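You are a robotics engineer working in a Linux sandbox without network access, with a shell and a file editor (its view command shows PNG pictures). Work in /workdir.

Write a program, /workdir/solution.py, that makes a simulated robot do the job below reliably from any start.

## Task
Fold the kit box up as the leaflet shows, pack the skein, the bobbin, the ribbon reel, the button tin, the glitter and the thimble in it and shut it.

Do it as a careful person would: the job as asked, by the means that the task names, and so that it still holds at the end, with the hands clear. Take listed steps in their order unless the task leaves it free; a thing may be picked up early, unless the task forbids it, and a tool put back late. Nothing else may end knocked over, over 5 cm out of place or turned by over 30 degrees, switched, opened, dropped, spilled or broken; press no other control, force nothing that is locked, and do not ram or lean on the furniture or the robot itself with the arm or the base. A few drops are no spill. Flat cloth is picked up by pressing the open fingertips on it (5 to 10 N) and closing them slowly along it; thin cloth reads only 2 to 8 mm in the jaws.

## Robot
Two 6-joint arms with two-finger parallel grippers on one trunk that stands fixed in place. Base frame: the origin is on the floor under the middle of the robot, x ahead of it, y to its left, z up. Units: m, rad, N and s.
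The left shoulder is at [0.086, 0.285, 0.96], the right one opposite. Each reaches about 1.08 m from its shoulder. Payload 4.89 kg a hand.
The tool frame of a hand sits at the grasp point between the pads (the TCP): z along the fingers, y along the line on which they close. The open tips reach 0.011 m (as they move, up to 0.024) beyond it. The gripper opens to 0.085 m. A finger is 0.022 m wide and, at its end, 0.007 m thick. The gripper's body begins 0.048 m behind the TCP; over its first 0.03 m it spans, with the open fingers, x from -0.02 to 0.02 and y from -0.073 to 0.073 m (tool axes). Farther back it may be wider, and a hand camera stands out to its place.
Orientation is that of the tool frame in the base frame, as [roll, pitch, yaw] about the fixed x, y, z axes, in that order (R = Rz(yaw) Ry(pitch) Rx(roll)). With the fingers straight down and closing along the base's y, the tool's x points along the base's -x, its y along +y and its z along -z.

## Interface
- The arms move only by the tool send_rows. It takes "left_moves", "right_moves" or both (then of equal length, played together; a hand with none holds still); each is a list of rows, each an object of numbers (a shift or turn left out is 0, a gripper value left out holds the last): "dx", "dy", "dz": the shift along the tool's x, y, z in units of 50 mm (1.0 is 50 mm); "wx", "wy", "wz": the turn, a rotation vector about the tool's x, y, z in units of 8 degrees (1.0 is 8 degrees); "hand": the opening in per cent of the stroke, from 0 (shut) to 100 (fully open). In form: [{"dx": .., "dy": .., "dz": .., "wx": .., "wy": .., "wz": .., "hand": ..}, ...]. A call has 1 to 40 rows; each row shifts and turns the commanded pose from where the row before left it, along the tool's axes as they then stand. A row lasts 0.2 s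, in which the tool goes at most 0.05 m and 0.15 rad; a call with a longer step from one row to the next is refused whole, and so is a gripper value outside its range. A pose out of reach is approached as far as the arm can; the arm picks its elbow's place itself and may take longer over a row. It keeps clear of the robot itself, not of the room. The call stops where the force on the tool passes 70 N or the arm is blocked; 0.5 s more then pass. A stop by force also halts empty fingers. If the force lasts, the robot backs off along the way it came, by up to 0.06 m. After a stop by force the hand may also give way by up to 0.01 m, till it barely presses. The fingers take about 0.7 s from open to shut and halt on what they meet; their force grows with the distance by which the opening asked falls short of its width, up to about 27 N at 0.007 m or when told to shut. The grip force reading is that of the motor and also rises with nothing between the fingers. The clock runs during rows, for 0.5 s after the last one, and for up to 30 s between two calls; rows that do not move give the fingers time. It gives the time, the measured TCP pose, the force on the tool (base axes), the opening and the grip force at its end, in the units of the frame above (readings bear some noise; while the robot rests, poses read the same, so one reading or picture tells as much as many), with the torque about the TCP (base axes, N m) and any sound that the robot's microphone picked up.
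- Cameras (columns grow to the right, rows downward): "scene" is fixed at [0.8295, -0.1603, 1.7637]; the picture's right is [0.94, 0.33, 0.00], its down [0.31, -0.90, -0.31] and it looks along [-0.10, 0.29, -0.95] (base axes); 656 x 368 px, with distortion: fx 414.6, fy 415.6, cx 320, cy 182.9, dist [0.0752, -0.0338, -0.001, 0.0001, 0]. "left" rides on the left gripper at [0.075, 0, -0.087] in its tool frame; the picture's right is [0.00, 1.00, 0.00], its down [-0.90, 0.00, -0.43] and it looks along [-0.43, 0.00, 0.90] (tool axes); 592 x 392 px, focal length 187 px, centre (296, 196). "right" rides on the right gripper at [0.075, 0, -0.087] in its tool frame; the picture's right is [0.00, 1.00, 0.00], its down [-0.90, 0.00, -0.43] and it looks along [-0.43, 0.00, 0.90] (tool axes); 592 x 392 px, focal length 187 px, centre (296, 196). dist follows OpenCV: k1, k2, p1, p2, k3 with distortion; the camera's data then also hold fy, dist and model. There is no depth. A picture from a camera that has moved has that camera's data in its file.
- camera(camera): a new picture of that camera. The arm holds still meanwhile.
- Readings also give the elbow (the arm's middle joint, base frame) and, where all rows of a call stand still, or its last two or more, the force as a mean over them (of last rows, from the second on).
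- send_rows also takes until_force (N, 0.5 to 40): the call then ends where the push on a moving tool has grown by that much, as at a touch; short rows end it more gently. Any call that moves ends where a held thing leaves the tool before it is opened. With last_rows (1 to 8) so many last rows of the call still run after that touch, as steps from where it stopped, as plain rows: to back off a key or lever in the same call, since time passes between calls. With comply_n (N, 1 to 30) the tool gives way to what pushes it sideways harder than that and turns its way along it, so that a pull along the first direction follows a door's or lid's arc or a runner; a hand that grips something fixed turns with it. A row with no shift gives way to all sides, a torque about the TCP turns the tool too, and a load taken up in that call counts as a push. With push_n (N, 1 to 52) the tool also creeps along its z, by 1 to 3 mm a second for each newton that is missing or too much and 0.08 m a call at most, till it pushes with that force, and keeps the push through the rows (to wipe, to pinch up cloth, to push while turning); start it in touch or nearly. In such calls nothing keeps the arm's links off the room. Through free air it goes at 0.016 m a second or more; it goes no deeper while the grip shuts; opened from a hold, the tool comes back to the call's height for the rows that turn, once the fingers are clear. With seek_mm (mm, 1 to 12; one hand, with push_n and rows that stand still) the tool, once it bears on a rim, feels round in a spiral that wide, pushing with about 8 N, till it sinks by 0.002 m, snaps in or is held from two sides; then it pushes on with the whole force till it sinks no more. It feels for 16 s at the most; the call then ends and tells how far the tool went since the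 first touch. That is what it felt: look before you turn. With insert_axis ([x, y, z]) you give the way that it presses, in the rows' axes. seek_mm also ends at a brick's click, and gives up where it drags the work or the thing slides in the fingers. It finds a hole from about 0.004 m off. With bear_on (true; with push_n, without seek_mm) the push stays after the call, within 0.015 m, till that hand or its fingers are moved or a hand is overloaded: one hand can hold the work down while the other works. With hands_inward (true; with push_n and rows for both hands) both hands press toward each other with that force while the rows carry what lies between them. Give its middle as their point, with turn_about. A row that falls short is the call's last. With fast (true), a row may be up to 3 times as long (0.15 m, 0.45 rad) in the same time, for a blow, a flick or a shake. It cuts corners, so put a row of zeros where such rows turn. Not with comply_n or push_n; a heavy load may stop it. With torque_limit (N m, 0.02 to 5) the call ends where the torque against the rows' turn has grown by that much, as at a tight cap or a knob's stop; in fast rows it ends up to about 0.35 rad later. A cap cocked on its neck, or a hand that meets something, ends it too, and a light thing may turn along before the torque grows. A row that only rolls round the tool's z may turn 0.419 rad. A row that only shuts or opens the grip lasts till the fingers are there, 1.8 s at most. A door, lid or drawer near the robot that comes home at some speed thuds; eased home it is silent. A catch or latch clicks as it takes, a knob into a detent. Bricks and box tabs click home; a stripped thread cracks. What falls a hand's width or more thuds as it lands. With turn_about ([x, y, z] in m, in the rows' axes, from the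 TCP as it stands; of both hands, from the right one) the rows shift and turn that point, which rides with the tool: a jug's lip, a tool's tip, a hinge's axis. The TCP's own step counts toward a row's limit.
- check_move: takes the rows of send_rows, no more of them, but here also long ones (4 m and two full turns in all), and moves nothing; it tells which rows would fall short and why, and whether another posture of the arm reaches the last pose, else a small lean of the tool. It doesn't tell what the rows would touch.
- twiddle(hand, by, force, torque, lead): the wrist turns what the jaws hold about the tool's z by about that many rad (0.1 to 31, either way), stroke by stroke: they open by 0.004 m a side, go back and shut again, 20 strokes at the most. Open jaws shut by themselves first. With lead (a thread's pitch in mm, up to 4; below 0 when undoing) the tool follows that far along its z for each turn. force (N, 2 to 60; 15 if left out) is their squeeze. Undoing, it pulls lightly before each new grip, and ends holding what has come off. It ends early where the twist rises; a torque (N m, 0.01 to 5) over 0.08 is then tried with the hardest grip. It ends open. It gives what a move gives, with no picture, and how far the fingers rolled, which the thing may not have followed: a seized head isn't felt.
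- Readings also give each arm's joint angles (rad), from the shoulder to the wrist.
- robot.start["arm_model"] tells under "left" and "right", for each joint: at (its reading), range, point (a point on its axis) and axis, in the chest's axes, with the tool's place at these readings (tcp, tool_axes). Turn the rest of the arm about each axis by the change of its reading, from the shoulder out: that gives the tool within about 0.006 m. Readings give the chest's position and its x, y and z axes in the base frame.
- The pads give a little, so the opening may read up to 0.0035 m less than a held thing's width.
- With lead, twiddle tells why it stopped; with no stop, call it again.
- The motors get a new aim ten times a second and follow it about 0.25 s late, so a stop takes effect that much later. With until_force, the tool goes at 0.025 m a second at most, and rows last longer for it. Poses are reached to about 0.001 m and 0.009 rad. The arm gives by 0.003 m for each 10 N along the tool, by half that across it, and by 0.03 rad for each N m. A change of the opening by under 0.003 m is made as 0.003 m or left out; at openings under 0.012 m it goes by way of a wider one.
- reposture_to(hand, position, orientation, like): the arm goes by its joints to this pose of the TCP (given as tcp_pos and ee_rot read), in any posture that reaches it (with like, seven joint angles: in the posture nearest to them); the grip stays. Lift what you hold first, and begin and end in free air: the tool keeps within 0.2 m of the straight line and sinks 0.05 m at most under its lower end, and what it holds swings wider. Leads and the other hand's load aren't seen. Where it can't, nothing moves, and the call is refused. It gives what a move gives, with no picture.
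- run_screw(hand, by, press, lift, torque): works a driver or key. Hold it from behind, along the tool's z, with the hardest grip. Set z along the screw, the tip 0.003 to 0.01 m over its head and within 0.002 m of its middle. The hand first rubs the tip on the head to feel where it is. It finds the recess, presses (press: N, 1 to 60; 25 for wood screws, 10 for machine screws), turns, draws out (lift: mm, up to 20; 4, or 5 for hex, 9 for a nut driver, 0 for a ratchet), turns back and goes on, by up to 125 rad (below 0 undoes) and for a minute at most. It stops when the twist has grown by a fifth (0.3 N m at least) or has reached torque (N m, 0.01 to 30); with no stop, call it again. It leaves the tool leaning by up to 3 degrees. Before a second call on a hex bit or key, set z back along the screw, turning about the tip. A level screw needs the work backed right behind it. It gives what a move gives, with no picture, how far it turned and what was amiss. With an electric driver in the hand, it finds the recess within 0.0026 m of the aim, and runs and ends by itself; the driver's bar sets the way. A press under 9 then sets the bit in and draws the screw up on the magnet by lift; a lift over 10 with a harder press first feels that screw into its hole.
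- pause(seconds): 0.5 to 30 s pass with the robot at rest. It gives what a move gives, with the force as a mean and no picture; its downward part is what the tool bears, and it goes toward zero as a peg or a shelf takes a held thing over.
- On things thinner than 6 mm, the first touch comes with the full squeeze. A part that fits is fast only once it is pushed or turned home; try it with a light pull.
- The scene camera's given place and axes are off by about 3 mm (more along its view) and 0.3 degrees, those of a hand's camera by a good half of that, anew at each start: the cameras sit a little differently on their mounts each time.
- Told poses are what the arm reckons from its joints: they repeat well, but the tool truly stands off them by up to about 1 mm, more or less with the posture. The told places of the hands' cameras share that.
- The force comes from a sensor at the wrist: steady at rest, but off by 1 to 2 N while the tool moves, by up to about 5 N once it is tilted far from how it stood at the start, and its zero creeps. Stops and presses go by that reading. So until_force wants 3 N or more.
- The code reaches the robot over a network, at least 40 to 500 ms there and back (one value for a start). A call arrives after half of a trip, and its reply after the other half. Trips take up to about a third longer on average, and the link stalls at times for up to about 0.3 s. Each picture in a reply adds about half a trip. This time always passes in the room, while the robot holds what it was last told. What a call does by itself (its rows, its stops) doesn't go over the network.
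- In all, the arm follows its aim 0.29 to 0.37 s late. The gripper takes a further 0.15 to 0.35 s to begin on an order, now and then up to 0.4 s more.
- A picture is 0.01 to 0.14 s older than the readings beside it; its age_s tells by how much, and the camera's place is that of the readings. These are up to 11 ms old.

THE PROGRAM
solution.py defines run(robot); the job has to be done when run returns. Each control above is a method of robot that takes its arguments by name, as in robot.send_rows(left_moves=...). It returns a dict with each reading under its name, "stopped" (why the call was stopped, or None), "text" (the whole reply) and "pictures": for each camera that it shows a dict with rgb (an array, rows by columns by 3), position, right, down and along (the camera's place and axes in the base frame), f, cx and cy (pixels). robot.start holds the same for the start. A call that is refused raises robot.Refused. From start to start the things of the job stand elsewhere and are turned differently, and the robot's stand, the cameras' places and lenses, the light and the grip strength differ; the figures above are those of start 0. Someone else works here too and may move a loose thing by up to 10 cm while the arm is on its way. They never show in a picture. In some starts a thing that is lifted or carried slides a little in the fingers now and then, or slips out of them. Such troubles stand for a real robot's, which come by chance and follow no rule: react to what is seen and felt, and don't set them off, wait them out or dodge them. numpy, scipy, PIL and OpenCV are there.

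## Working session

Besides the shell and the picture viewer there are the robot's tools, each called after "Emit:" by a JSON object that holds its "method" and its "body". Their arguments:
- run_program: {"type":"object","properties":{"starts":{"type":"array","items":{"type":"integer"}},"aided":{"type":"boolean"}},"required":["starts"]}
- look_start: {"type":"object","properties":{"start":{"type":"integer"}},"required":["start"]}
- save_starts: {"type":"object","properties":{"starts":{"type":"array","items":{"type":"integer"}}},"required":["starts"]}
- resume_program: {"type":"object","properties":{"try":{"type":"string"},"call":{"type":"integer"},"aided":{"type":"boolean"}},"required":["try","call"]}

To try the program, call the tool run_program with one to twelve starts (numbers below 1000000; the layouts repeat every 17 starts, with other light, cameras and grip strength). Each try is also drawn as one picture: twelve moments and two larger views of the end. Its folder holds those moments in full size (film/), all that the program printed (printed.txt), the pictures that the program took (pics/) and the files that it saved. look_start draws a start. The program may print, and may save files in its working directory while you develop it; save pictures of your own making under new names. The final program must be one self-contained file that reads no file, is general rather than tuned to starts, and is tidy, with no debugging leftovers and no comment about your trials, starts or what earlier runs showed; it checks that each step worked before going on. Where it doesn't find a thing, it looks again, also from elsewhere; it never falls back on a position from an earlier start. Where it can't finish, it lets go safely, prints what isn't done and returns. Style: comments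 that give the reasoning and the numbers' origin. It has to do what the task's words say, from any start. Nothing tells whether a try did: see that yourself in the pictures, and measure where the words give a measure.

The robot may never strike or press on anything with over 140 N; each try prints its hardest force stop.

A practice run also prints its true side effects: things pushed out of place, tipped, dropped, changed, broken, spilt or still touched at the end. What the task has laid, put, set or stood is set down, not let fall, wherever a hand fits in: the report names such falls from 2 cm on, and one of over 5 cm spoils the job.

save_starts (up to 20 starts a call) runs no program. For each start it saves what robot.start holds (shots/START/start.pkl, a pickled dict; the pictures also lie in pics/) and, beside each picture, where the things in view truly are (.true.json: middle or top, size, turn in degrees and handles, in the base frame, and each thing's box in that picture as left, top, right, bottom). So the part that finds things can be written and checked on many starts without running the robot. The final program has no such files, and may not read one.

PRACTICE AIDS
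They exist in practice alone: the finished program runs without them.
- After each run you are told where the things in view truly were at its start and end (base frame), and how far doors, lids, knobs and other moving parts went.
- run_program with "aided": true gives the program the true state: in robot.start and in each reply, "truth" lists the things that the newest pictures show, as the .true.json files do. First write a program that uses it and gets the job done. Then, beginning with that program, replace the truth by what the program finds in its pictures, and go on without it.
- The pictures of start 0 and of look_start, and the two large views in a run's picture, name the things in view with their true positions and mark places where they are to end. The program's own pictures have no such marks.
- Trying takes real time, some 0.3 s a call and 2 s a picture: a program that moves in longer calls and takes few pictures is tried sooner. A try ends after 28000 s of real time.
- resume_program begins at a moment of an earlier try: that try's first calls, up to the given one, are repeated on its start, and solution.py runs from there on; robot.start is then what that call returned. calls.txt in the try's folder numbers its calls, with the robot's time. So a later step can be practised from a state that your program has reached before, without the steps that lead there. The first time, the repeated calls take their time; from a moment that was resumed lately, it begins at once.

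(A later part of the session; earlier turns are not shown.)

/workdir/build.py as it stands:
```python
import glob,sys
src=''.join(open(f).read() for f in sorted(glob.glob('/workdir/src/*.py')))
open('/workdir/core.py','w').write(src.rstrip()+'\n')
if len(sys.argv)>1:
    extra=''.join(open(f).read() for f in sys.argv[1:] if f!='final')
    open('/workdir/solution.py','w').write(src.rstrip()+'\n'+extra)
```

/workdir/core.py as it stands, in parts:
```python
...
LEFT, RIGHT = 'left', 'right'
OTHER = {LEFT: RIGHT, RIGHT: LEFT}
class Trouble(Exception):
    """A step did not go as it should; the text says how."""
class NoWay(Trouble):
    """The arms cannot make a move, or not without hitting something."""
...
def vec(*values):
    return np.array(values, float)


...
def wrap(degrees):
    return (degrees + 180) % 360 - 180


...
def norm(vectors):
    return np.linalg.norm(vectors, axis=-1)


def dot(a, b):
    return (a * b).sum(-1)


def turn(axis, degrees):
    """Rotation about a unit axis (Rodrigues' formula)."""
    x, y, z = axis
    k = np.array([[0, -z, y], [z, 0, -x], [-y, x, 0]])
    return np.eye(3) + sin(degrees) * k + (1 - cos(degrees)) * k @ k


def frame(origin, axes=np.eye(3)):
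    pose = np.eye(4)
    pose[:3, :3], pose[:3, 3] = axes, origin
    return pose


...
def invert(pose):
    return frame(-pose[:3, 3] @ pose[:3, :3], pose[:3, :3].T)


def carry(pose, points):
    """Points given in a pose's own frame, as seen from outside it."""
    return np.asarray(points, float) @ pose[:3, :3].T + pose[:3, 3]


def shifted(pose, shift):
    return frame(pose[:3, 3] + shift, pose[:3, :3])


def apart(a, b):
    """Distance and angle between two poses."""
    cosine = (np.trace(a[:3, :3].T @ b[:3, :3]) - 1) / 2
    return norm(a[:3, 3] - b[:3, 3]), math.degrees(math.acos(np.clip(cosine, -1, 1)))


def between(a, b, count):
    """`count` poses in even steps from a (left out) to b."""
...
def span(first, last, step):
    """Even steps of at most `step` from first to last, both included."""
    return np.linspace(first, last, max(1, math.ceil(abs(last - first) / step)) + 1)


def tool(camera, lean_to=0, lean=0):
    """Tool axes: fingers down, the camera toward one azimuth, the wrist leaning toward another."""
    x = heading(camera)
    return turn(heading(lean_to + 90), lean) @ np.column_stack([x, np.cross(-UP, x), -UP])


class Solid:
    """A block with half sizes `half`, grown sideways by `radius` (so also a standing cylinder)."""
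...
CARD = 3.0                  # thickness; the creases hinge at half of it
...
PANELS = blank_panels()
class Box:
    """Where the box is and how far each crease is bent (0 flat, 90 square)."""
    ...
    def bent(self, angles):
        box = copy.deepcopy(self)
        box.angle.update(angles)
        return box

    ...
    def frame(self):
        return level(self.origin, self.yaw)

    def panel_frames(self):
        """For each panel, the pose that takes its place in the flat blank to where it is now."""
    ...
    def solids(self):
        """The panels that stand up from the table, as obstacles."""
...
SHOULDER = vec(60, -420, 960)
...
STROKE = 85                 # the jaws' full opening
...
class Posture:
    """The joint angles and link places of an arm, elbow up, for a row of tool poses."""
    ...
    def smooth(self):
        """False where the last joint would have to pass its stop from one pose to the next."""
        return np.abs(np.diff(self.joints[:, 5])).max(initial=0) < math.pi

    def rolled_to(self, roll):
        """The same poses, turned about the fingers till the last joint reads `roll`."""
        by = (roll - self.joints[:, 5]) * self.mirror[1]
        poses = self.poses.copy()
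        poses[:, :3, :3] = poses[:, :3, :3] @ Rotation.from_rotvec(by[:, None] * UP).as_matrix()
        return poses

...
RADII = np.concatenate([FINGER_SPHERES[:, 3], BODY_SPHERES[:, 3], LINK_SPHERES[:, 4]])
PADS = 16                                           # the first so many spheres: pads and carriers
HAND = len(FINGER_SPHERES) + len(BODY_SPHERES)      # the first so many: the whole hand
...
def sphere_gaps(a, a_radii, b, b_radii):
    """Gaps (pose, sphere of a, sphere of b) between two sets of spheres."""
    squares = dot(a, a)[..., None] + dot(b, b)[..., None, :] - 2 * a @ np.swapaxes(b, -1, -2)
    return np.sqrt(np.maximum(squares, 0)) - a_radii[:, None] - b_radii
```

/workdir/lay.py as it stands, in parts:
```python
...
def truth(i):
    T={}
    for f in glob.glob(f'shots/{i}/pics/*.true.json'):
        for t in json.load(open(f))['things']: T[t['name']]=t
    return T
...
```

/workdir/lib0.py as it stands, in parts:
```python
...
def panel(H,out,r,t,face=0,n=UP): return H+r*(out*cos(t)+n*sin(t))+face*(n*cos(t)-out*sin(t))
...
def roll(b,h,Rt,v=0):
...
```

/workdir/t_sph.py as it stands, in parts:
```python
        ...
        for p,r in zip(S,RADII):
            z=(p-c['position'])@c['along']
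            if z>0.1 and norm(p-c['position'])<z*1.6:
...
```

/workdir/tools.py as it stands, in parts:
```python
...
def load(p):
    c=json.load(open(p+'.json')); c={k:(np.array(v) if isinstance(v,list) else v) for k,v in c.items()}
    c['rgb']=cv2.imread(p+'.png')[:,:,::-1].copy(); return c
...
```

View /workdir/tmp/a.png

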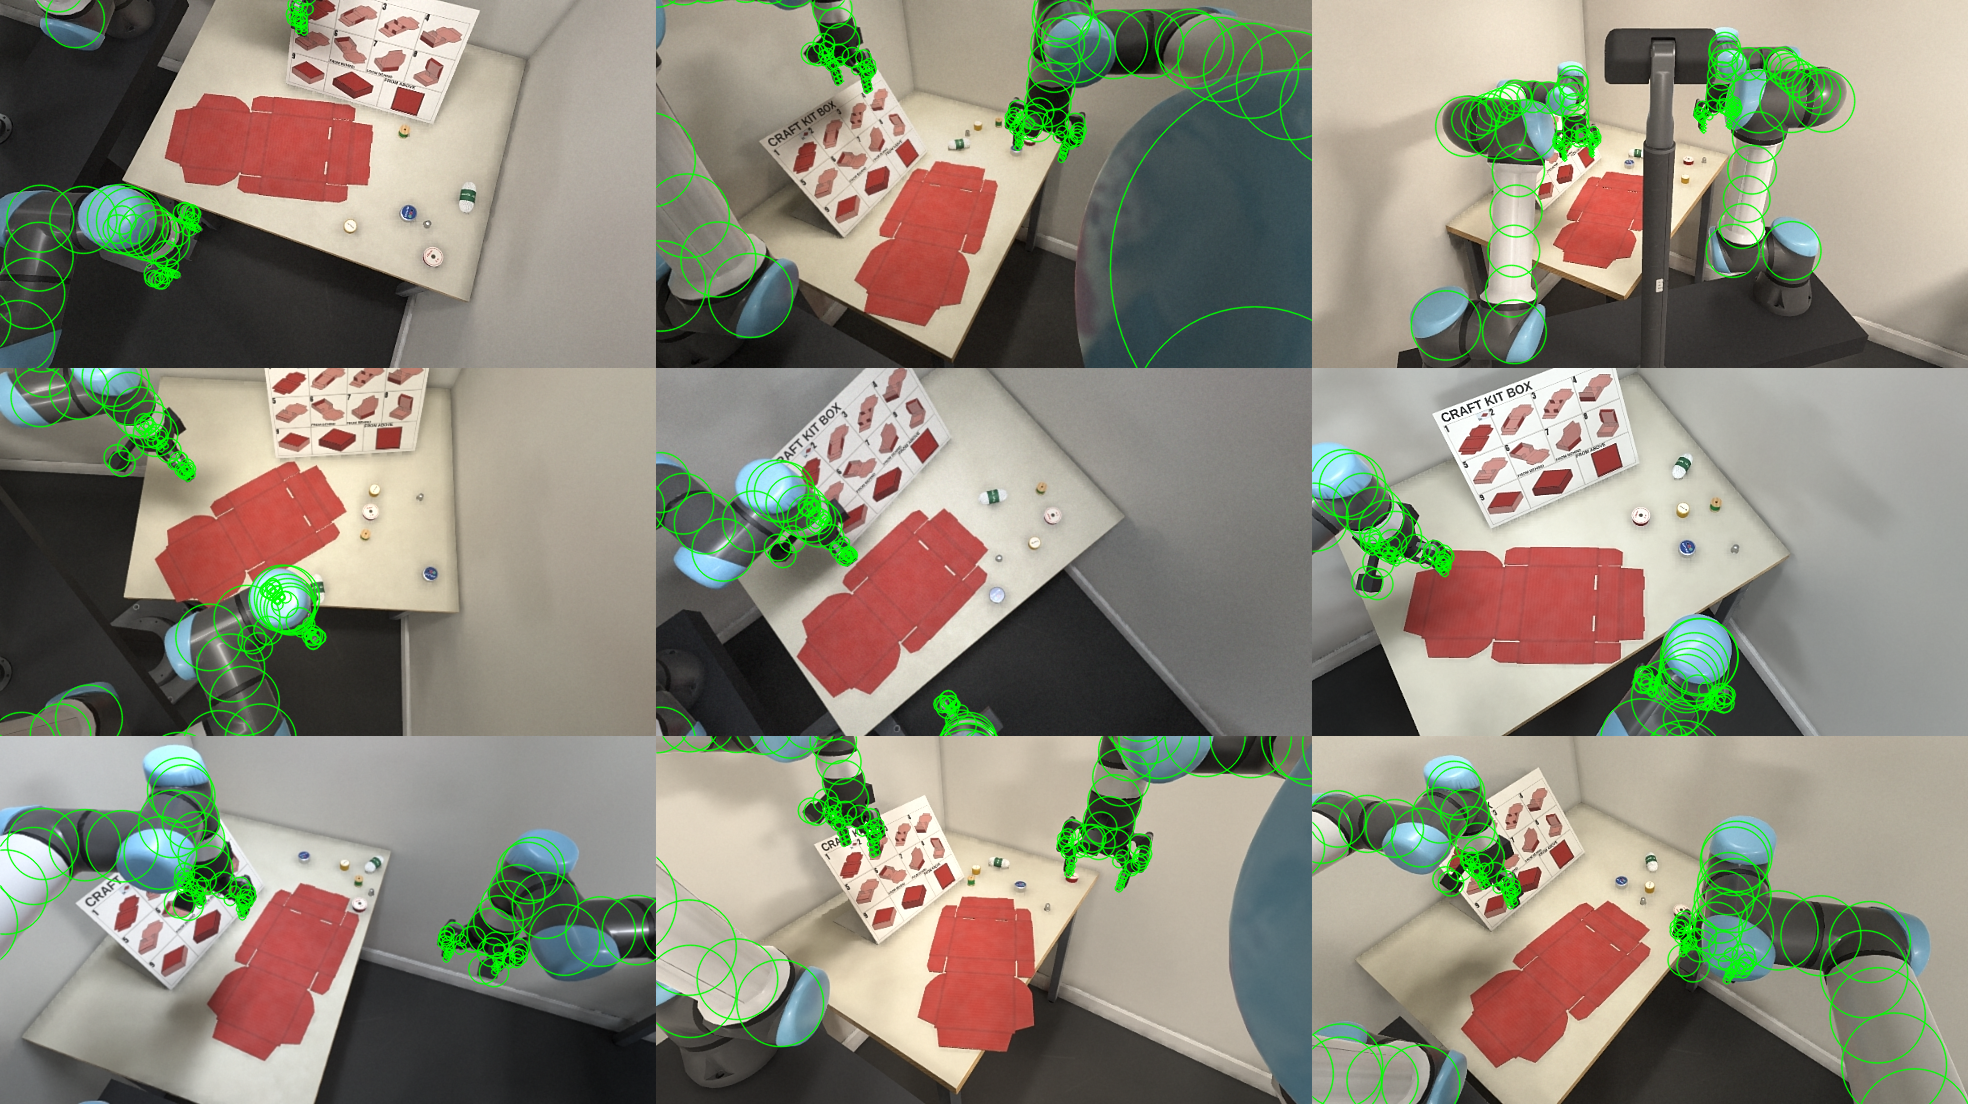

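```bash
cd /workdir; cat runs/019_start0/pics/070_left.json; cat shots/3/pics/000_scene.json; python3 - <<'E'
import pickle
d=pickle.load(open('/workdir/shots/3/start.pkl','rb')); print(d.keys()); p=d['pictures']['scene']; print({k:(v if k!='rgb' else v.shape) for k,v in p.items()}); print(d['left_tcp_pos'],d['left_ee_rot'],d['left_width'])
E
cd src; cat > d_hands.py <<'E'
# ---------------------------------------------------------------------------------------------
# The room and the moves in it
# ---------------------------------------------------------------------------------------------

TABLE_SIZE = vec(900, 700)
LEAFLET_SIZE, LEAFLET_LEAN = vec(420, 297), 27      # an A3 board, leaning back on a strut
PLATE = Solid(frame(vec(0, 0, 750)), (150, 520, 50))  # what the arms stand on


class Room:
    """What is known to stand where."""

    def __init__(self):
        self.top = 740.0        # a usual table height; pictures and then a touch correct it
        self.table = None       # frame at its near right corner, x along its right edge
        self.leaflet = None     # frame at the middle of its foot, x along the foot
        self.box = None
        self.things = {}

    def board(self):
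        """The leaflet's face: x along its foot and y up its slope."""
        return self.leaflet @ frame(vec(0, 0, 0), turn((1, 0, 0), 90 - LEAFLET_LEAN))

    def fixed_solids(self):
        if self.leaflet is None:
            return [PLATE]
        # Grown by 8, as its place is known less well than that of the box.
        width, height = LEAFLET_SIZE / 2
        return [PLATE, Solid(self.board() @ frame(vec(0, height, 0)), (width + 8, height + 8, 8)),
                Solid(self.leaflet @ frame(vec(0, 160, 125)), (width + 8, 45, 130))]

    def gap(self, spheres, touch=False, shapes=None):
        """The least gap between an arm and the room, for each pose.

        With `touch` the pads may meet the table and the box.  `shapes` are the states of the box
        to keep clear of, if not the present one.
        """
        near = spheres[..., 2] - self.top
        for box in [self.box] if shapes is None else shapes:
            for solid in box.solids() if box else ():
                near = np.minimum(near, solid.distance(spheres))
        if touch:
            near[:, :PADS] = np.inf
        for solid in self.fixed_solids():
            near = np.minimum(near, solid.distance(spheres))
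        for thing in self.things.values():
            near[:, :HAND] = np.minimum(near[:, :HAND], thing.solid().distance(spheres[:, :HAND]))
        return (near - RADII).min(1)


def gap_between(one, other, hands=True):
    """The least gap between two arms; without `hands`, hand against hand is left out."""
    gaps = sphere_gaps(one, RADII, other, RADII)
    if not hands:
        gaps[..., :HAND, :HAND] = np.inf
    return gaps.min((-1, -2))


def own_gap(spheres):
    """The least gap between a hand and its own arm, from the shoulder to the forearm."""
    arm = slice(HAND, -6)
    return sphere_gaps(spheres[:, :HAND], RADII[:HAND], spheres[:, arm], RADII[arm]).min((1, 2))


class Hands:
    """Both hands in a rehearsal: moves are only checked, and the least gap is kept.

    A track is a list of poses, or of (pose, opening) where the jaws are to move as well.
    """

    live = False
    ROW_TURN = 8        # just under the 0.15 rad that a row may turn
    CHECK_STEP = 15     # poses are checked this far apart; less than a finger is wide

    def __init__(self, room, pose, opening):
        self.room, self.pose, self.opening = room, dict(pose), dict(opening)
        self.least, self.spare, self.swept = np.inf, np.inf, []

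    def spheres(self, side):
        return Posture(side, self.pose[side]).spheres(self.opening[side])

    def steps(self, tracks, step):
        """Cut tracks into steps of equal number: {side: (poses, openings)}."""
        out = {side: ([self.pose[side]], [self.opening[side]]) for side in tracks}
        for ways in zip(*tracks.values()):
            ways = [way if isinstance(way, tuple) else (way, out[side][1][-1])
                    for side, way in zip(tracks, ways)]
            sizes = [apart(out[side][0][-1], pose) for side, (pose, _) in zip(tracks, ways)]
            count = max(math.ceil(max(far / step, angle / self.ROW_TURN, 1) - 1e-6)
                        for far, angle in sizes)
            for side, (pose, opening) in zip(tracks, ways):
                out[side][0].extend(between(out[side][0][-1], pose, count))
                out[side][1].extend([opening] * count)
        return {side: (np.array(poses), np.array(openings, float))
                for side, (poses, openings) in out.items()}

    def move(self, tracks, step=30, touch=False, shapes=None, close=False, **options):
        """Move along tracks by `step` a row.  `touch` and `shapes` are as in Room.gap; `close`
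        marks work where the hands are nearer to each other than their spheres can tell."""
        bodies = {}
        for side, (poses, openings) in self.steps(tracks, self.CHECK_STEP).items():
            posture = Posture(side, poses)
            self.spare = min(self.spare, posture.spare.min())
            if self.spare < 1 or not posture.smooth():
                raise NoWay(f'out of the {side} arm\'s reach')
            bodies[side] = spheres = posture.spheres(openings)
            self.least = min(self.least, self.room.gap(spheres, touch, shapes).min(),
                             own_gap(spheres).min())
            self.pose[side], self.opening[side] = poses[-1], openings[-1]
            self.swept.append(spheres)
        if len(self.pose) == 2:
            left, right = (bodies[s] if s in bodies else self.spheres(s) for s in (LEFT, RIGHT))
            self.least = min(self.least, gap_between(left, right, not close).min())
        if self.least < 0:
            raise NoWay('something is in the way')

    def go(self, side, *track, **how):
        self.move({side: track}, **how)

    def nudge(self, side, shift, **how):
        self.go(side, shifted(self.pose[side], shift), **how)

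    def grip(self, side, opening, **how):
        self.go(side, (self.pose[side], opening), touch=True, **how)

    def travel(self, goals, **how):
        """Bring hands through free air to {side: (pose, opening)}."""
        for side, (pose, opening) in goals.items():
            self.pose[side], self.opening[side] = pose, opening
        self.move({side: [goal] for side, goal in goals.items()}, **how)

    def wait(self, seconds):
        """Stand still; nothing to rehearse."""

    def press(self, side, direction, force, within):
        """Go on or back along `direction` till the hand pushes with `force`; nothing to rehearse."""

    def route(self, side, goal, opening):
        """Poses that lead through free air to `goal`, or None.

        Place, lean and the last joint's angle are blended, so the hand turns the way round that
        does not meet that joint's stop.  Tried in turn: straight there; up, over and down; and
        the same by way of a chance point.
        """
        ends = Posture(side, [self.pose[side], goal])
        first, last = ends.poses[:, :3, 3]
        widest, other = max(opening, self.opening[side]), self.spheres(OTHER[side])
        twist = math.degrees(abs(ends.joints[1, 5] - ends.joints[0, 5]))
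        twist += math.degrees(math.acos(min(1, ends.poses[0, :3, 2] @ goal[:3, 2])))

        def gaps(posture):
            spheres = posture.spheres(widest)
            return np.min([self.room.gap(spheres), gap_between(spheres, other), own_gap(spheres)], 0)

        def through(knots):
            # The hand turns on the middle legs only, and the way is cut finely enough to check.
            run = np.cumsum([0, *norm(np.diff(knots[1:-1], axis=0)) + 1e-3])
            turned = np.concatenate([[0], run / run[-1], [1]])
            cost = np.maximum(norm(np.diff(knots, axis=0)) / 20, np.diff(turned) * twist / 5)
            cost = np.cumsum([0, *cost + 1e-3])
            at = span(0, cost[-1], 1)
            share = np.interp(at, cost, turned)[:, None]
            z = (1 - share) * ends.poses[0, :3, 2] + share * goal[:3, 2]
            z /= norm(z)[:, None]
            y = np.cross(z, (1, 0, 0))
            y /= norm(y)[:, None]
            poses = np.tile(np.eye(4), (len(at), 1, 1))
            poses[:, :3, :3] = np.stack([np.cross(y, z), y, z], axis=-1)
            poses[:, :3, 3] = np.column_stack([np.interp(at, cost, k) for k in knots.T])
            return Posture(side, poses).rolled_to(np.interp(share[:, 0], (0, 1), ends.joints[:, 5]))

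        chance, at_ends, best = np.random.default_rng(0), gaps(ends), (-6, None)
        for attempt in range(250):
            rise = (0, 0, 60, 130, 220)[attempt] if attempt < 5 else chance.uniform(0, 300)
            height = max(first[2], last[2]) + rise
            knots = [first, vec(*first[:2], height), vec(*last[:2], height), last]
            if attempt == 0:
                knots = [first, first, last, last]
            elif attempt >= 5:
                knots[1][2], knots[2][2] = chance.uniform((first[2], last[2]), height + 1)
                knots.insert(2, (knots[1] + knots[2]) / 2 + chance.normal(0, (170, 170, 50)))
            posture = Posture(side, through(np.array(knots)))
            if posture.spare.min() < min(1, ends.spare.min()) - 0.2:
                continue
            # 25 free on the way; near an end that has less, the gap only has to grow.
            places = posture.poses[:, :3, 3]
            need = np.minimum(at_ends[0] + norm(places - first) / 6,
                              at_ends[1] + norm(places - last) / 6).clip(max=25)
            short = (gaps(posture) - need).min()
            if short > best[0]:
                best = short, posture.poses
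            if short > -2 or attempt > 60 and best[1] is not None:
                break
        return best[1]


class RealHands(Hands):
    """Both hands of the robot."""

    live = True
    STIFFNESS = 2.8     # N for each mm that the tool is held back from its aim

    def __init__(self, robot, room):
        self.robot, self.reply = robot, robot.start
        super().__init__(room, {side: self.measured(side) for side in OTHER},
                         {side: self.width(side) for side in OTHER})
        self.zero = {side: vec(*self.reply[f'{side}_ft_force']) for side in OTHER}
        self.sounds = ''

    def measured(self, side):
        axes = Rotation.from_euler('xyz', self.reply[f'{side}_ee_rot']).as_matrix()
        return frame(1000 * vec(*self.reply[f'{side}_tcp_pos']), axes)

    def width(self, side):
        return min(1000 * self.reply[f'{side}_width'], STROKE)

    def force(self, side):
        return vec(*self.reply[f'{side}_ft_force']) - self.zero[side]

    def call(self, control, **arguments):
        try:
            self.reply = getattr(self.robot, control)(**arguments)
        except self.robot.Refused as refusal:
            raise Trouble(f'the robot refused a call: {refusal}') from None
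        self.sounds += ''.join(line for line in self.reply['text'].splitlines() if 'heard' in line)
        return self.reply

    def wait(self, seconds):
        self.call('pause', seconds=seconds)

    def move(self, tracks, step=30, touch=False, shapes=None, close=False, **options):
        steps, rows = self.steps(tracks, step), {}
        for side, (poses, openings) in steps.items():
            posture = Posture(side, poses)
            if posture.spare[1:].min() < min(0.2, posture.spare[0]) or not posture.smooth():
                raise NoWay(f'out of the {side} arm\'s reach')
            rows[side] = []
            for i in range(1, len(poses)):
                change = invert(poses[i - 1]) @ poses[i]
                twist = Rotation.from_matrix(change[:3, :3]).as_rotvec(degrees=True)
                row = dict(zip(('dx', 'dy', 'dz', 'wx', 'wy', 'wz'),
                               [*(change[:3, 3] / 50).tolist(), *(twist / 8).tolist()]))
                if openings[i] != openings[i - 1]:
                    row['hand'] = float(np.clip(100 * openings[i] / STROKE, 0, 100))
                rows[side].append(row)
        count = len(poses) - 1
        for first in range(0, count, 40):
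            last = min(first + 40, count)
            self.call('send_rows', **{f'{side}_moves': rows[side][first:last] for side in rows},
                      **options)
            for side, (poses, openings) in steps.items():
                self.pose[side], self.opening[side] = poses[last], openings[last]
            if self.reply['stopped']:
                # After a stop the robot aims at where it stands.
                self.pose.update({side: self.measured(side) for side in steps})
                if 'until_force' in options:
                    return
                raise Trouble(f'a move was stopped: {self.reply["stopped"]}')

    def press(self, side, direction, force, within):
        for _ in range(3):
            missing = force + self.force(side) @ direction
            if abs(missing) < 0.15 * force or within <= 0:
                break
            further = np.clip(missing / self.STIFFNESS, -6, min(within, 6))
            self.nudge(side, further * direction, step=4)
            within -= further
        if -self.force(side) @ direction < 0.4 * force:
            raise Trouble(f'the {side} hand met nothing where it was to push')

    def travel(self, goals, **how):
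        # One hand after the other; if each is in the other's way, both first go home.
        for order in itertools.permutations(goals):
            trial, routes = Hands(self.room, self.pose, self.opening), {}
            for side in order:
                routes[side] = trial.route(side, *goals[side])
                if routes[side] is None:
                    break
                trial.pose[side], trial.opening[side] = goals[side]
            else:
                for side in order:
                    self.follow(side, routes[side], goals[side][1])
                return
        homes = {side: (self.home(side), self.opening[side]) for side in goals}
        if all(apart(self.pose[side], homes[side][0])[0] < 5 for side in goals):
            raise NoWay('no free way for the arms')
        self.travel(homes)
        self.travel(goals)

    def home(self, side):
        """High in front of the arm's own shoulder, above all that stands on the table."""
        y = SHOULDER[1] if side == RIGHT else -SHOULDER[1]
        return frame(vec(420, y, self.room.top + 360), tool(180))

    def follow(self, side, poses, opening):
        """Play a finely cut route in rows of nearly full length, and check where it ended."""
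        cost = np.cumsum([0] + [max(far / 44, angle / (self.ROW_TURN - 0.7)) + 1e-6 for far, angle
                                in map(apart, poses[:-1], poses[1:])])
        track = []
        for at in span(0, cost[-1], 1)[1:-1]:
            i = np.searchsorted(cost, at) - 1
            fine = between(poses[i], poses[i + 1], 20)
            track.append(fine[min(19, int(20 * (at - cost[i]) / (cost[i + 1] - cost[i])))])
        if cost[-1] > 0.01 or opening != self.opening[side]:
            # The last row stands still, so that the arm has settled for a picture.
            self.go(side, *[(pose, opening) for pose in track + [poses[-1]] * 2], step=49)
        for patience in (True, False):
            far, angle = apart(self.measured(side), self.pose[side])
            if far < 1 and angle < 0.6:
                break
            if patience:
                self.wait(0.5)
            else:
                self.pose[side] = self.measured(side)
                if far > 15 or angle > 6:
                    raise Trouble(f'the {side} arm did not get where it was sent')
                self.go(side, poses[-1], poses[-1])
        self.zero[side] = vec(*self.reply[f'{side}_ft_force'])


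E
cat > e_see.py <<'E'
# ---------------------------------------------------------------------------------------------
# Pictures
# ---------------------------------------------------------------------------------------------

class Picture:
    """One picture, without lens distortion and colour cast, and what the arms hide of it."""

    def __init__(self, shot, camera, arms, mounts):
        self.camera, self.mounts = camera, mounts
        self.focal = vec(shot['f'], shot.get('fy', shot['f']))
        self.centre = vec(shot['cx'], shot['cy']) - 0.5     # pixels are counted at their middles
        axes = np.column_stack([shot['right'], shot['down'], shot['along']])
        self.told = frame(1000 * vec(*shot['position']), Rotation.from_matrix(axes).as_matrix())
        rgb = np.asarray(shot['rgb'], np.float32)
        clear = np.ones(rgb.shape[:2], np.float32)
        if shot.get('dist') is not None:
            lens = np.array([[self.focal[0], 0, self.centre[0]], [0, self.focal[1], self.centre[1]],
                             [0, 0, 1]])
            rgb, clear = (cv2.undistort(image, lens, vec(*shot['dist'])) for image in (rgb, clear))
        self.clear = ((clear > 0.99) & ~self.hidden_by(arms, clear.shape)).astype(np.float32)
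        # Table, walls and leaflet are all nearly white, and fill most of the bright part.
        pixels = rgb[::4, ::4].reshape(-1, 3)
        pale = pixels[(pixels.min(1) > 0.6 * pixels.max(1)) & (pixels.max(1) < 250)]
        pale = pale[pale.sum(1) >= np.median(pale.sum(1))] if len(pale) > 50 else np.ones((1, 3))
        white = np.median(pale, axis=0)
        self.rgb = (rgb * white.mean() / white).astype(np.float32)
        # The card's red: above 0.4 in light and shade alike, and under 0.2 for all around it.
        red, green, _ = cv2.split(cv2.GaussianBlur(self.rgb, (0, 0), 0.6))
        self.excess = red - green
        self.redness = self.excess / (red + green + 20)

    @property
    def pose(self):
        """The camera's pose, corrected by what is known of how it sits on its mount."""
        mount = self.mounts[self.camera]
        return self.told @ frame(mount[:3], Rotation.from_rotvec(mount[3:], degrees=True).as_matrix())

    def hidden_by(self, arms, shape):
        columns, rows = np.meshgrid(np.arange(1.5, shape[1], 4), np.arange(1.5, shape[0], 4))
        rays = self.rays(np.stack([columns, rows], -1)).astype(np.float32)
        hidden = np.zeros(rows.shape, np.float32)
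        for spheres in arms:
            for centre, radius in zip(spheres[0] - self.pose[:3, 3], RADII):
                if norm(centre) > radius + 15:      # nearer ones are the camera's own housing
                    hidden[rays @ centre > math.sqrt(centre @ centre - radius ** 2)] = 1
        return cv2.resize(hidden, shape[::-1]) > 0.1

    def rays(self, pixels):
        flat = (pixels - self.centre) / self.focal
        rays = np.concatenate([flat, np.ones_like(flat[..., :1])], -1) @ self.pose[:3, :3].T
        return rays / norm(rays)[..., None]

    def project(self, points):
        """Pixels of points; those behind the camera land far outside the picture."""
        local = carry(invert(self.pose), points)
        pixels = local[..., :2] / np.maximum(local[..., 2:], 1) * self.focal + self.centre
        return np.where(local[..., 2:] > 1, pixels.clip(-9999, 9999), -9999)

    def on_level(self, pixels, height):
        """The points at a height that these pixels show."""
        rays, eye = self.rays(pixels), self.pose[:3, 3]
        return eye + rays * ((height - eye[2]) / np.minimum(rays[..., 2], -1e-3))[..., None]


def sample(image, pixels):
    """Values of an image at (rows, columns, 2) pixels; zero outside it."""
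    return cv2.remap(image, pixels.astype(np.float32), None, cv2.INTER_LINEAR)


def grid(pose, xs, ys):
    """Points (rows along y, columns along x) in the x-y plane of a pose."""
    x, y = np.meshgrid(xs, ys)
    return carry(pose, np.stack([x, y, 0 * x], -1))


# ---------------------------------------------------------------------------------------------
# Finding the box
# ---------------------------------------------------------------------------------------------

def edge_points(outline):
    """Points 4 apart on an outline, away from its corners, and the outward normal at each."""
    points, normals = [], []
    sense = np.sign(cv2.contourArea(outline.astype(np.float32), oriented=True))
    for a, b in zip(outline, np.roll(outline, -1, axis=0)):
        length = norm(b - a)
        if length > 12:
            along = (b - a) / length
            for distance in span(4, length - 4, 4):
                points.append(a + distance * along)
                normals.append(sense * vec(along[1], -along[0]))
    return np.array(points), np.array(normals)


def panel_map():
    """The flat blank at 2 pixels a mm, each panel filled with its number (from 1)."""
    image = np.zeros((600, 1100), np.uint8)
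    for number, (_, _, _, outline) in enumerate(PANELS.values(), 1):
        corners = np.round(16 * (2 * (outline - MAP_CORNER) - 0.5)).astype(np.int32)
        cv2.fillPoly(image, [corners], number, shift=4)
    return image


MAP_CORNER = vec(-350, -150)
PANEL_MAP = panel_map()
EDGES = {name: edge_points(panel[3]) for name, panel in PANELS.items()}
POSE = ('x', 'y', 'z', 'yaw')


def lineage(name):
    return [name] + lineage(PANELS[name][0]) if name else []


def cast(frames, eye, rays):
    """What rays from `eye` meet of the box: the number of the panel whose face they meet (0 for
    none, -1 for a cut edge of the card), and how far away."""
    met, depth = np.zeros(len(rays), int), np.full(len(rays), np.inf)
    for number, pose in enumerate(frames.values(), 1):
        start, along = carry(invert(pose), eye), rays @ pose[:3, :3]
        heights = vec(CARD, CARD / 2, 0) if start[2] > CARD / 2 else vec(0, CARD / 2, CARD)
        far = (heights[:, None] - start[2]) / np.where(along[:, 2] == 0, 1e-9, along[:, 2])
        cell = (2 * (start[:2] + far[..., None] * along[:, :2] - MAP_CORNER)).clip(0, (1099, 599))
        cell = cell.astype(int)
        inside = (PANEL_MAP[cell[..., 1], cell[..., 0]] == number) & (far > 0)
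        far = np.where(inside, far, np.inf).min(0)
        nearer = far < depth
        met[nearer], depth[nearer] = np.where(inside[0], number, -1)[nearer], far[nearer]
    return met, depth


def visible_edges(box, picture, names):
    """The points on these panels' edges where a picture should step from red to not red:
    their panels, places, pixels and the outward normals in the picture."""
    frames, eye = box.panel_frames(), picture.pose[:3, 3]
    order, parts = list(PANELS), []
    for name in names:
        points, normals = EDGES[name]
        face = CARD if carry(invert(frames[name]), eye)[2] > CARD / 2 else 0
        trio = np.stack([points, points + normals, points + normals[:, ::-1] * (1, -1)])
        parts.append((np.full(len(points), order.index(name) + 1),
                      carry(frames[name], np.insert(trio, 2, face, axis=2))))
    numbers, places = np.concatenate([p[0] for p in parts]), np.hstack([p[1] for p in parts])
    pixels, outward, along = picture.project(places)
    normals = (along - pixels)[:, ::-1] * (1, -1)
    normals *= (np.sign(dot(normals, outward - pixels)) / np.maximum(norm(normals), 1e-9))[:, None]
    near = pixels[:, None] + vec(-3, 0, 3)[:, None] * normals[:, None]
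    keep = sample(picture.clear, near).min(1) > 0.9
    numbers, places, pixels, normals = numbers[keep], places[0][keep], pixels[keep], normals[keep]
    probes = np.vstack([pixels + offset * normals for offset in (-3, -1, 0.7, 1.8)])
    met = cast(frames, eye, picture.rays(probes))[0].reshape(4, -1)
    keep = (met[0] == numbers) & (met[1] == numbers) & (met[2] <= 0) & (met[3] <= 0)
    return numbers[keep], places[keep], pixels[keep], normals[keep]


def red_steps(picture, pixels, normals, search):
    """How far along each normal the nearest step from red to not red lies; NaN if not within
    `search` pixels.  The step is placed by red minus green, which blur does not shift."""
    if not len(pixels):
        return np.zeros(0)
    offsets = np.arange(-search - 2.5, search + 2.6, 0.5)
    lines = pixels[:, None] + offsets[:, None] * normals[:, None]
    excess, redness = sample(picture.excess, lines), sample(picture.redness, lines)
    fall = excess[:, 2:-6] + excess[:, 3:-5] - excess[:, 5:-3] - excess[:, 6:-2]
    before, peak, after = fall[:, :-2], fall[:, 1:-1], fall[:, 2:]
    inside = np.maximum(redness[:, :-10], redness[:, 1:-9])
    outside = np.minimum(redness[:, 7:-3], redness[:, 10:])
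    found = ((peak >= before) & (peak > after) & (inside > 0.25) & (outside < 0.7 * inside)
             & (peak > 0.3 * excess[:, 1:-9]) & (sample(picture.clear, lines)[:, 10:] > 0.5))
    at = offsets[5:-5] + 0.25 * (after - before) / np.maximum(2 * peak - before - after, 1e-6)
    nearest = np.where(found, np.abs(at), np.inf).argmin(1)
    rows = np.arange(len(at))
    return np.where(found[rows, nearest], at[rows, nearest], np.nan)


def edge_tally(box, pictures, names):
    """How many edge points of these panels the pictures bear out, and how many they should."""
    misses = np.concatenate([red_steps(picture, *visible_edges(box, picture, names)[2:], 2)
                             for picture in pictures])
    return np.nansum(np.exp(-(misses / 1.5) ** 2)), len(misses)


def fit_box(box, pictures, doubt, names=PANELS, searches=(8, 4, 2, 2), mounts=None):
    """Move and bend a copy of `box` till the edges of the named panels lie on those seen.

    `doubt` holds the standard error of each part of the pose and each angle that may change;
    `mounts`, that of a camera's six mount errors if they are to be found as well.  Returns the
    box and the standard errors that are left.
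    """
    box, keys = copy.deepcopy(box), list(doubt)
    cameras = sorted({picture.camera for picture in pictures}) if mounts is not None else []
    prior = 1 / np.concatenate([list(doubt.values()), *[mounts] * len(cameras)]) ** 2
    total, radian = np.zeros(len(prior)), math.radians(1)
    for search in searches:
        frames, slopes, misses = box.panel_frames(), [], []
        for picture in pictures:
            numbers, places, pixels, normals = visible_edges(box, picture, names)
            miss = red_steps(picture, pixels, normals, search)
            # `pull` is the change of the miss for a shift of the point, first in the camera's axes.
            local = carry(invert(picture.pose), places)
            pull = normals * picture.focal / local[:, 2:]
            pull = np.column_stack([pull, -dot(pull, local[:, :2]) / local[:, 2]])
            by_mount = -np.hstack([pull, radian * np.cross(local, pull)])
            pull = pull @ picture.pose[:3, :3].T
            slope = dict(zip(POSE, [*pull.T, radian * np.cross(places - box.origin, pull)[:, 2]]))
            for name in set(keys) & set(PANELS):
                _, crease, out, _ = PANELS[name]
                axis = frames[name][:3, :3] @ vec(out[1], -out[0], 0)
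                moves = np.array([False] + [name in lineage(other) for other in PANELS])[numbers]
                lever = places - carry(frames[name], crease)
                slope[name] = moves * radian * (np.cross(lever, pull) @ axis)
            slopes.append(np.column_stack([slope[key] for key in keys] + [
                by_mount * (camera == picture.camera) for camera in cameras]))
            misses.append(miss)
        slopes, misses = np.vstack(slopes), np.concatenate(misses)
        slopes, misses = slopes[np.isfinite(misses)], misses[np.isfinite(misses)]
        # Least squares that lets go of wrong matches step by step.  Neighbouring points err
        # alike, so each one counts as if it were good to 1.5 pixels only.
        change = np.zeros(len(prior))
        for width in np.geomspace(search, 0.7, 8):
            weights = (1 + ((misses - slopes @ change) / width) ** 2) ** -2 / 1.5 ** 2
            information = slopes.T * weights @ slopes + np.diag(prior)
            change = np.linalg.solve(information, slopes.T @ (weights * misses) - prior * total)
        total += change
        for key, amount in zip(keys, change):
            if key in PANELS:
                box.angle[key] += amount
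            elif key == 'yaw':
                box.yaw += amount
            else:
                box.origin[POSE.index(key)] += amount
        for camera, amount in zip(cameras, change[len(keys):].reshape(-1, 6)):
            pictures[0].mounts[camera] += amount
    return box, dict(zip(keys, np.sqrt(np.diag(np.linalg.inv(information)))))


def red_map(pictures, points):
    """Seen from above: 1 where these points show red, -1 where they do not, 0 where unseen."""
    votes = seen = 0
    for picture in pictures:
        pixels = picture.project(points)
        clear = sample(picture.clear, pixels)
        votes = votes + clear * np.clip((sample(picture.redness, pixels) - 0.25) / 0.1, -1, 1)
        seen = seen + clear
    return (votes / np.maximum(seen, 1)).astype(np.float32)


def search_box(box, pictures, yaws, middle, far):
    """The box where its outline from above best covers red and is ringed by not red, among these
    yaws and within `far` of `middle`."""
    cell, half = 4, 95      # the blank reaches 355 from the floor's middle, and the ring 20 more
    offsets = np.arange(-far // cell - half, far // cell + half + 1) * cell
    seen = red_map(pictures, grid(frame(vec(*middle[:2], box.origin[2])), offsets, offsets))
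    best = (-np.inf, None)
    for yaw in yaws:
        trial = box.bent({})
        trial.origin, trial.yaw = vec(0, 0, 0), yaw
        shape = np.zeros((2 * half + 1,) * 2, np.float32)
        for corners in trial.corners().values():
            cv2.fillPoly(shape, [np.round(8 * (corners[:, :2] / cell + half)).astype(np.int32)], 1,
                         shift=3)
        scores = cv2.matchTemplate(seen, 2 * shape - cv2.dilate(shape, np.ones((11, 11))),
                                   cv2.TM_CCORR)
        _, score, _, (column, row) = cv2.minMaxLoc(scores)
        if score > best[0]:
            trial.origin = vec(*middle[:2] + offsets[[column + half, row + half]], box.origin[2])
            best = score, trial
    return best[1]


E
cd ..; python3 build.py; cat > dev.py <<'E'
from core import *
import core,json,pickle,glob,time,lay
np.set_printoptions(suppress=True,precision=2,linewidth=200)
def mounts0(): return {c:np.zeros(6) for c in (LEFT,RIGHT,'scene')}
def pose_of(d,h): return frame(np.array(d[h+'_tcp_pos'])*1000,Rotation.from_euler('xyz',d[h+'_ee_rot']).as_matrix())
def arms_of(d): return [Posture(h,pose_of(d,h)).spheres(min(85,d[h+'_width']*1000)) for h in (LEFT,RIGHT)]
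def start_pics(i):
    d=pickle.load(open(f'/workdir/shots/{i}/start.pkl','rb')); m=mounts0()
    return [Picture(s,c,arms_of(d),m) for c,s in d['pictures'].items()]
def shot(prefix):
    c=json.load(open(prefix+'.json')); c['rgb']=cv2.imread(prefix+'.png')[:,:,::-1].copy(); return c
def draw(pic,box=None,k=2,mask=True):
    im=np.clip(pic.rgb,0,255).astype(np.uint8)[:,:,::-1].copy()
    if mask: im[pic.clear<0.5,0]=np.clip(im[pic.clear<0.5,0].astype(int)+70,0,255)
    im=cv2.resize(im,None,fx=k,fy=k,interpolation=cv2.INTER_CUBIC)
    if box is not None:
        n,pl,px,nr=visible_edges(box,pic,PANELS); m=red_steps(pic,px,nr,2)
        for p,mm in zip(px,m):
            cv2.circle(im,tuple(np.round(((p+0.5)*k-0.5)*8).astype(int).tolist()),8,(0,255,0) if abs(mm)<1 else (0,255,255) if abs(mm)<3 else (255,0,255),-1,cv2.LINE_AA,3)
    return im
def sheet(ims,cols,path='/workdir/tmp/a.png'):
    H=max(i.shape[0] for i in ims); W=max(i.shape[1] for i in ims); out=np.zeros((H*-(-len(ims)//cols),W*cols,3),np.uint8)
    for k,i in enumerate(ims): out[H*(k//cols):H*(k//cols)+i.shape[0],W*(k%cols):W*(k%cols)+i.shape[1]]=i
    cv2.imwrite(path,out)
E
cat > t_find.py <<'E'
from dev import *
ims=[]
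for i in range(17):
    t=time.time(); P=start_pics(i); t1=time.time()
    b=search_box(Box((0,0,740),0),P,range(-180,180,4),vec(600,100),560); t2=time.time()
    c=b.origin.copy(),b.yaw
    b,sd=fit_box(b,P,dict(x=20,y=20,z=20,yaw=5),mounts=vec(2,2,3,.25,.25,.25))
    T=lay.truth(i)['kit box']; tr=np.array(T['centre'])*1000-[0,0,1]
    print(i,c[0]-tr,round(wrap(c[1]-T['yaw']+90),1),b.origin-tr,round(wrap(b.yaw-T['yaw']+90),1),np.array(list(sd.values())),np.round(edge_tally(b,P,PANELS)),'%.2f %.2f %.2f'%(t1-t,t2-t1,time.time()-t2))
    if i in (0,9,13): ims+=[draw(p,b,1) for p in P]
sheet(ims,3)
E
python3 t_find.py
```

```text
{"position": [0.7109, 0.1963, 0.9791], "right": [0.0016, 1.0, 0.0041], "down": [0.903, -0.0032, 0.4296], "along": [0.4296, 0.003, -0.903], "f": 187.2, "cx": 296.0, "cy": 196.0, "age_s": 0.095}{"position": [0.012, -0.1649, 1.4576], "right": [0.4401, -0.898, 0.0], "down": [-0.6069, -0.2974, -0.737], "along": [0.6618, 0.3243, -0.6759], "f": 336.3, "cx": 320.0, "cy": 182.9, "fy": 337.2, "dist": [0.0752, -0.0338, -0.001, 0.0001, 0], "model": "radial", "age_s": 0.022}dict_keys(['stopped', 'text', 'time_s', 'left_tcp_pos', 'left_ee_rot', 'left_ft_force', 'left_ft_torque', 'left_width', 'left_grip_force', 'left_joint angles', 'left_elbow', 'right_tcp_pos', 'right_ee_rot', 'right_ft_force', 'right_ft_torque', 'right_width', 'right_grip_force', 'right_joint angles', 'right_elbow', 'chest position', 'chest axes', 'pictures', 'arm_model'])
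{'position': array([ 0.012 , -0.1649,  1.4576]), 'right': array([ 0.4401, -0.898 ,  0.    ]), 'down': array([-0.6069, -0.2974, -0.737 ]), 'along': array([ 0.6618,  0.3243, -0.6759]), 'f': 336.3, 'cx': 320.0, 'cy': 182.9, 'fy': 337.2, 'dist': array([ 0.0752, -0.0338, -0.001 ,  0.0001,  0.    ]), 'model': 'radial', 'age_s': 0.022, 'rgb': (368, 656, 3)}
[0.592, 0.4631, 1.0626] [3.14, 0.0, -3.142] 0.0851
0 [2. 1. 0.] -1.0 [ 0.49 -0.11  0.87] -0.1 [1.79 1.49 1.96 0.16] [873. 916.] 0.08 0.21 0.16
1 [ 4. -2.  0.] 0.0 [ 1.02 -1.09 -0.4 ] 0.5 [1.75 1.55 1.9  0.16] [953. 990.] 0.06 0.19 0.16
2 [ 3. -1.  0.] -1.0 [ 1.76 -0.88 -0.17] 0.1 [1.7  1.53 1.95 0.16] [ 947. 1004.] 0.05 0.18 0.16
3 [ 0. -1.  0.] -1.0 [ 0.27 -0.74  0.72] -0.3 [1.69 1.51 1.94 0.15] [901. 937.] 0.04 0.19 0.15
4 [ 3. -6.  0.] 0.0 [ 1.48 -2.33 -1.33] -0.2 [1.79 1.56 1.95 0.16] [906. 948.] 0.04 0.19 0.16
5 [1. 0. 0.] 1.0 [ 1.   -0.91  0.54] 0.1 [1.6  1.54 1.94 0.15] [876. 925.] 0.05 0.19 0.15
6 [1. 1. 0.] -1.0 [ 0.4   0.24 -1.06] -0.0 [1.65 1.54 1.92 0.15] [900. 939.] 0.04 0.18 0.15
7 [3. 1. 0.] -1.0 [-1.39  0.22  0.23] 0.4 [1.74 1.66 2.08 0.15] [ 879. 1009.] 0.05 0.18 0.16
8 [0. 0. 0.] -1.0 [-2.27 -1.97  2.8 ] 0.2 [1.7  1.53 1.99 0.16] [897. 942.] 0.05 0.21 0.16
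9 [ 4. -2.  0.] -1.0 [ 2.12 -0.69 -0.28] -0.4 [1.69 1.48 1.98 0.16] [894. 934.] 0.04 0.19 0.16
10 [-1.  0.  0.] -1.0 [ 1.96 -1.22 -0.64] -0.3 [1.79 1.63 1.85 0.16] [934. 993.] 0.04 0.18 0.16
11 [3. 7. 0.] 1.0 [ 1.74  1.05 -1.03] 0.4 [1.73 1.54 1.96 0.15] [923. 966.] 0.04 0.19 0.15
12 [1. 3. 0.] 1.0 [1.57 0.86 0.03] -0.2 [1.72 1.56 1.84 0.16] [918. 972.] 0.04 0.19 0.15
13 [1. 3. 0.] 2.0 [ 1.32 -0.14 -1.59] 0.1 [1.65 1.56 1.84 0.15] [ 993. 1027.] 0.04 0.18 0.15
14 [2. 1. 0.] 1.0 [ 1.52 -0.66 -1.48] 0.3 [1.69 1.62 1.9  0.16] [932. 968.] 0.04 0.16 0.14
15 [1. 2. 0.] 1.0 [ 0.53 -0.82  0.64] -0.5 [1.67 1.48 2.04 0.15] [812. 852.] 0.04 0.17 0.13
16 [3. 0. 0.] 1.0 [1.69 0.06 0.3 ] 0.6 [1.63 1.6  1.85 0.15] [1003. 1046.] 0.04 0.20 0.17
```

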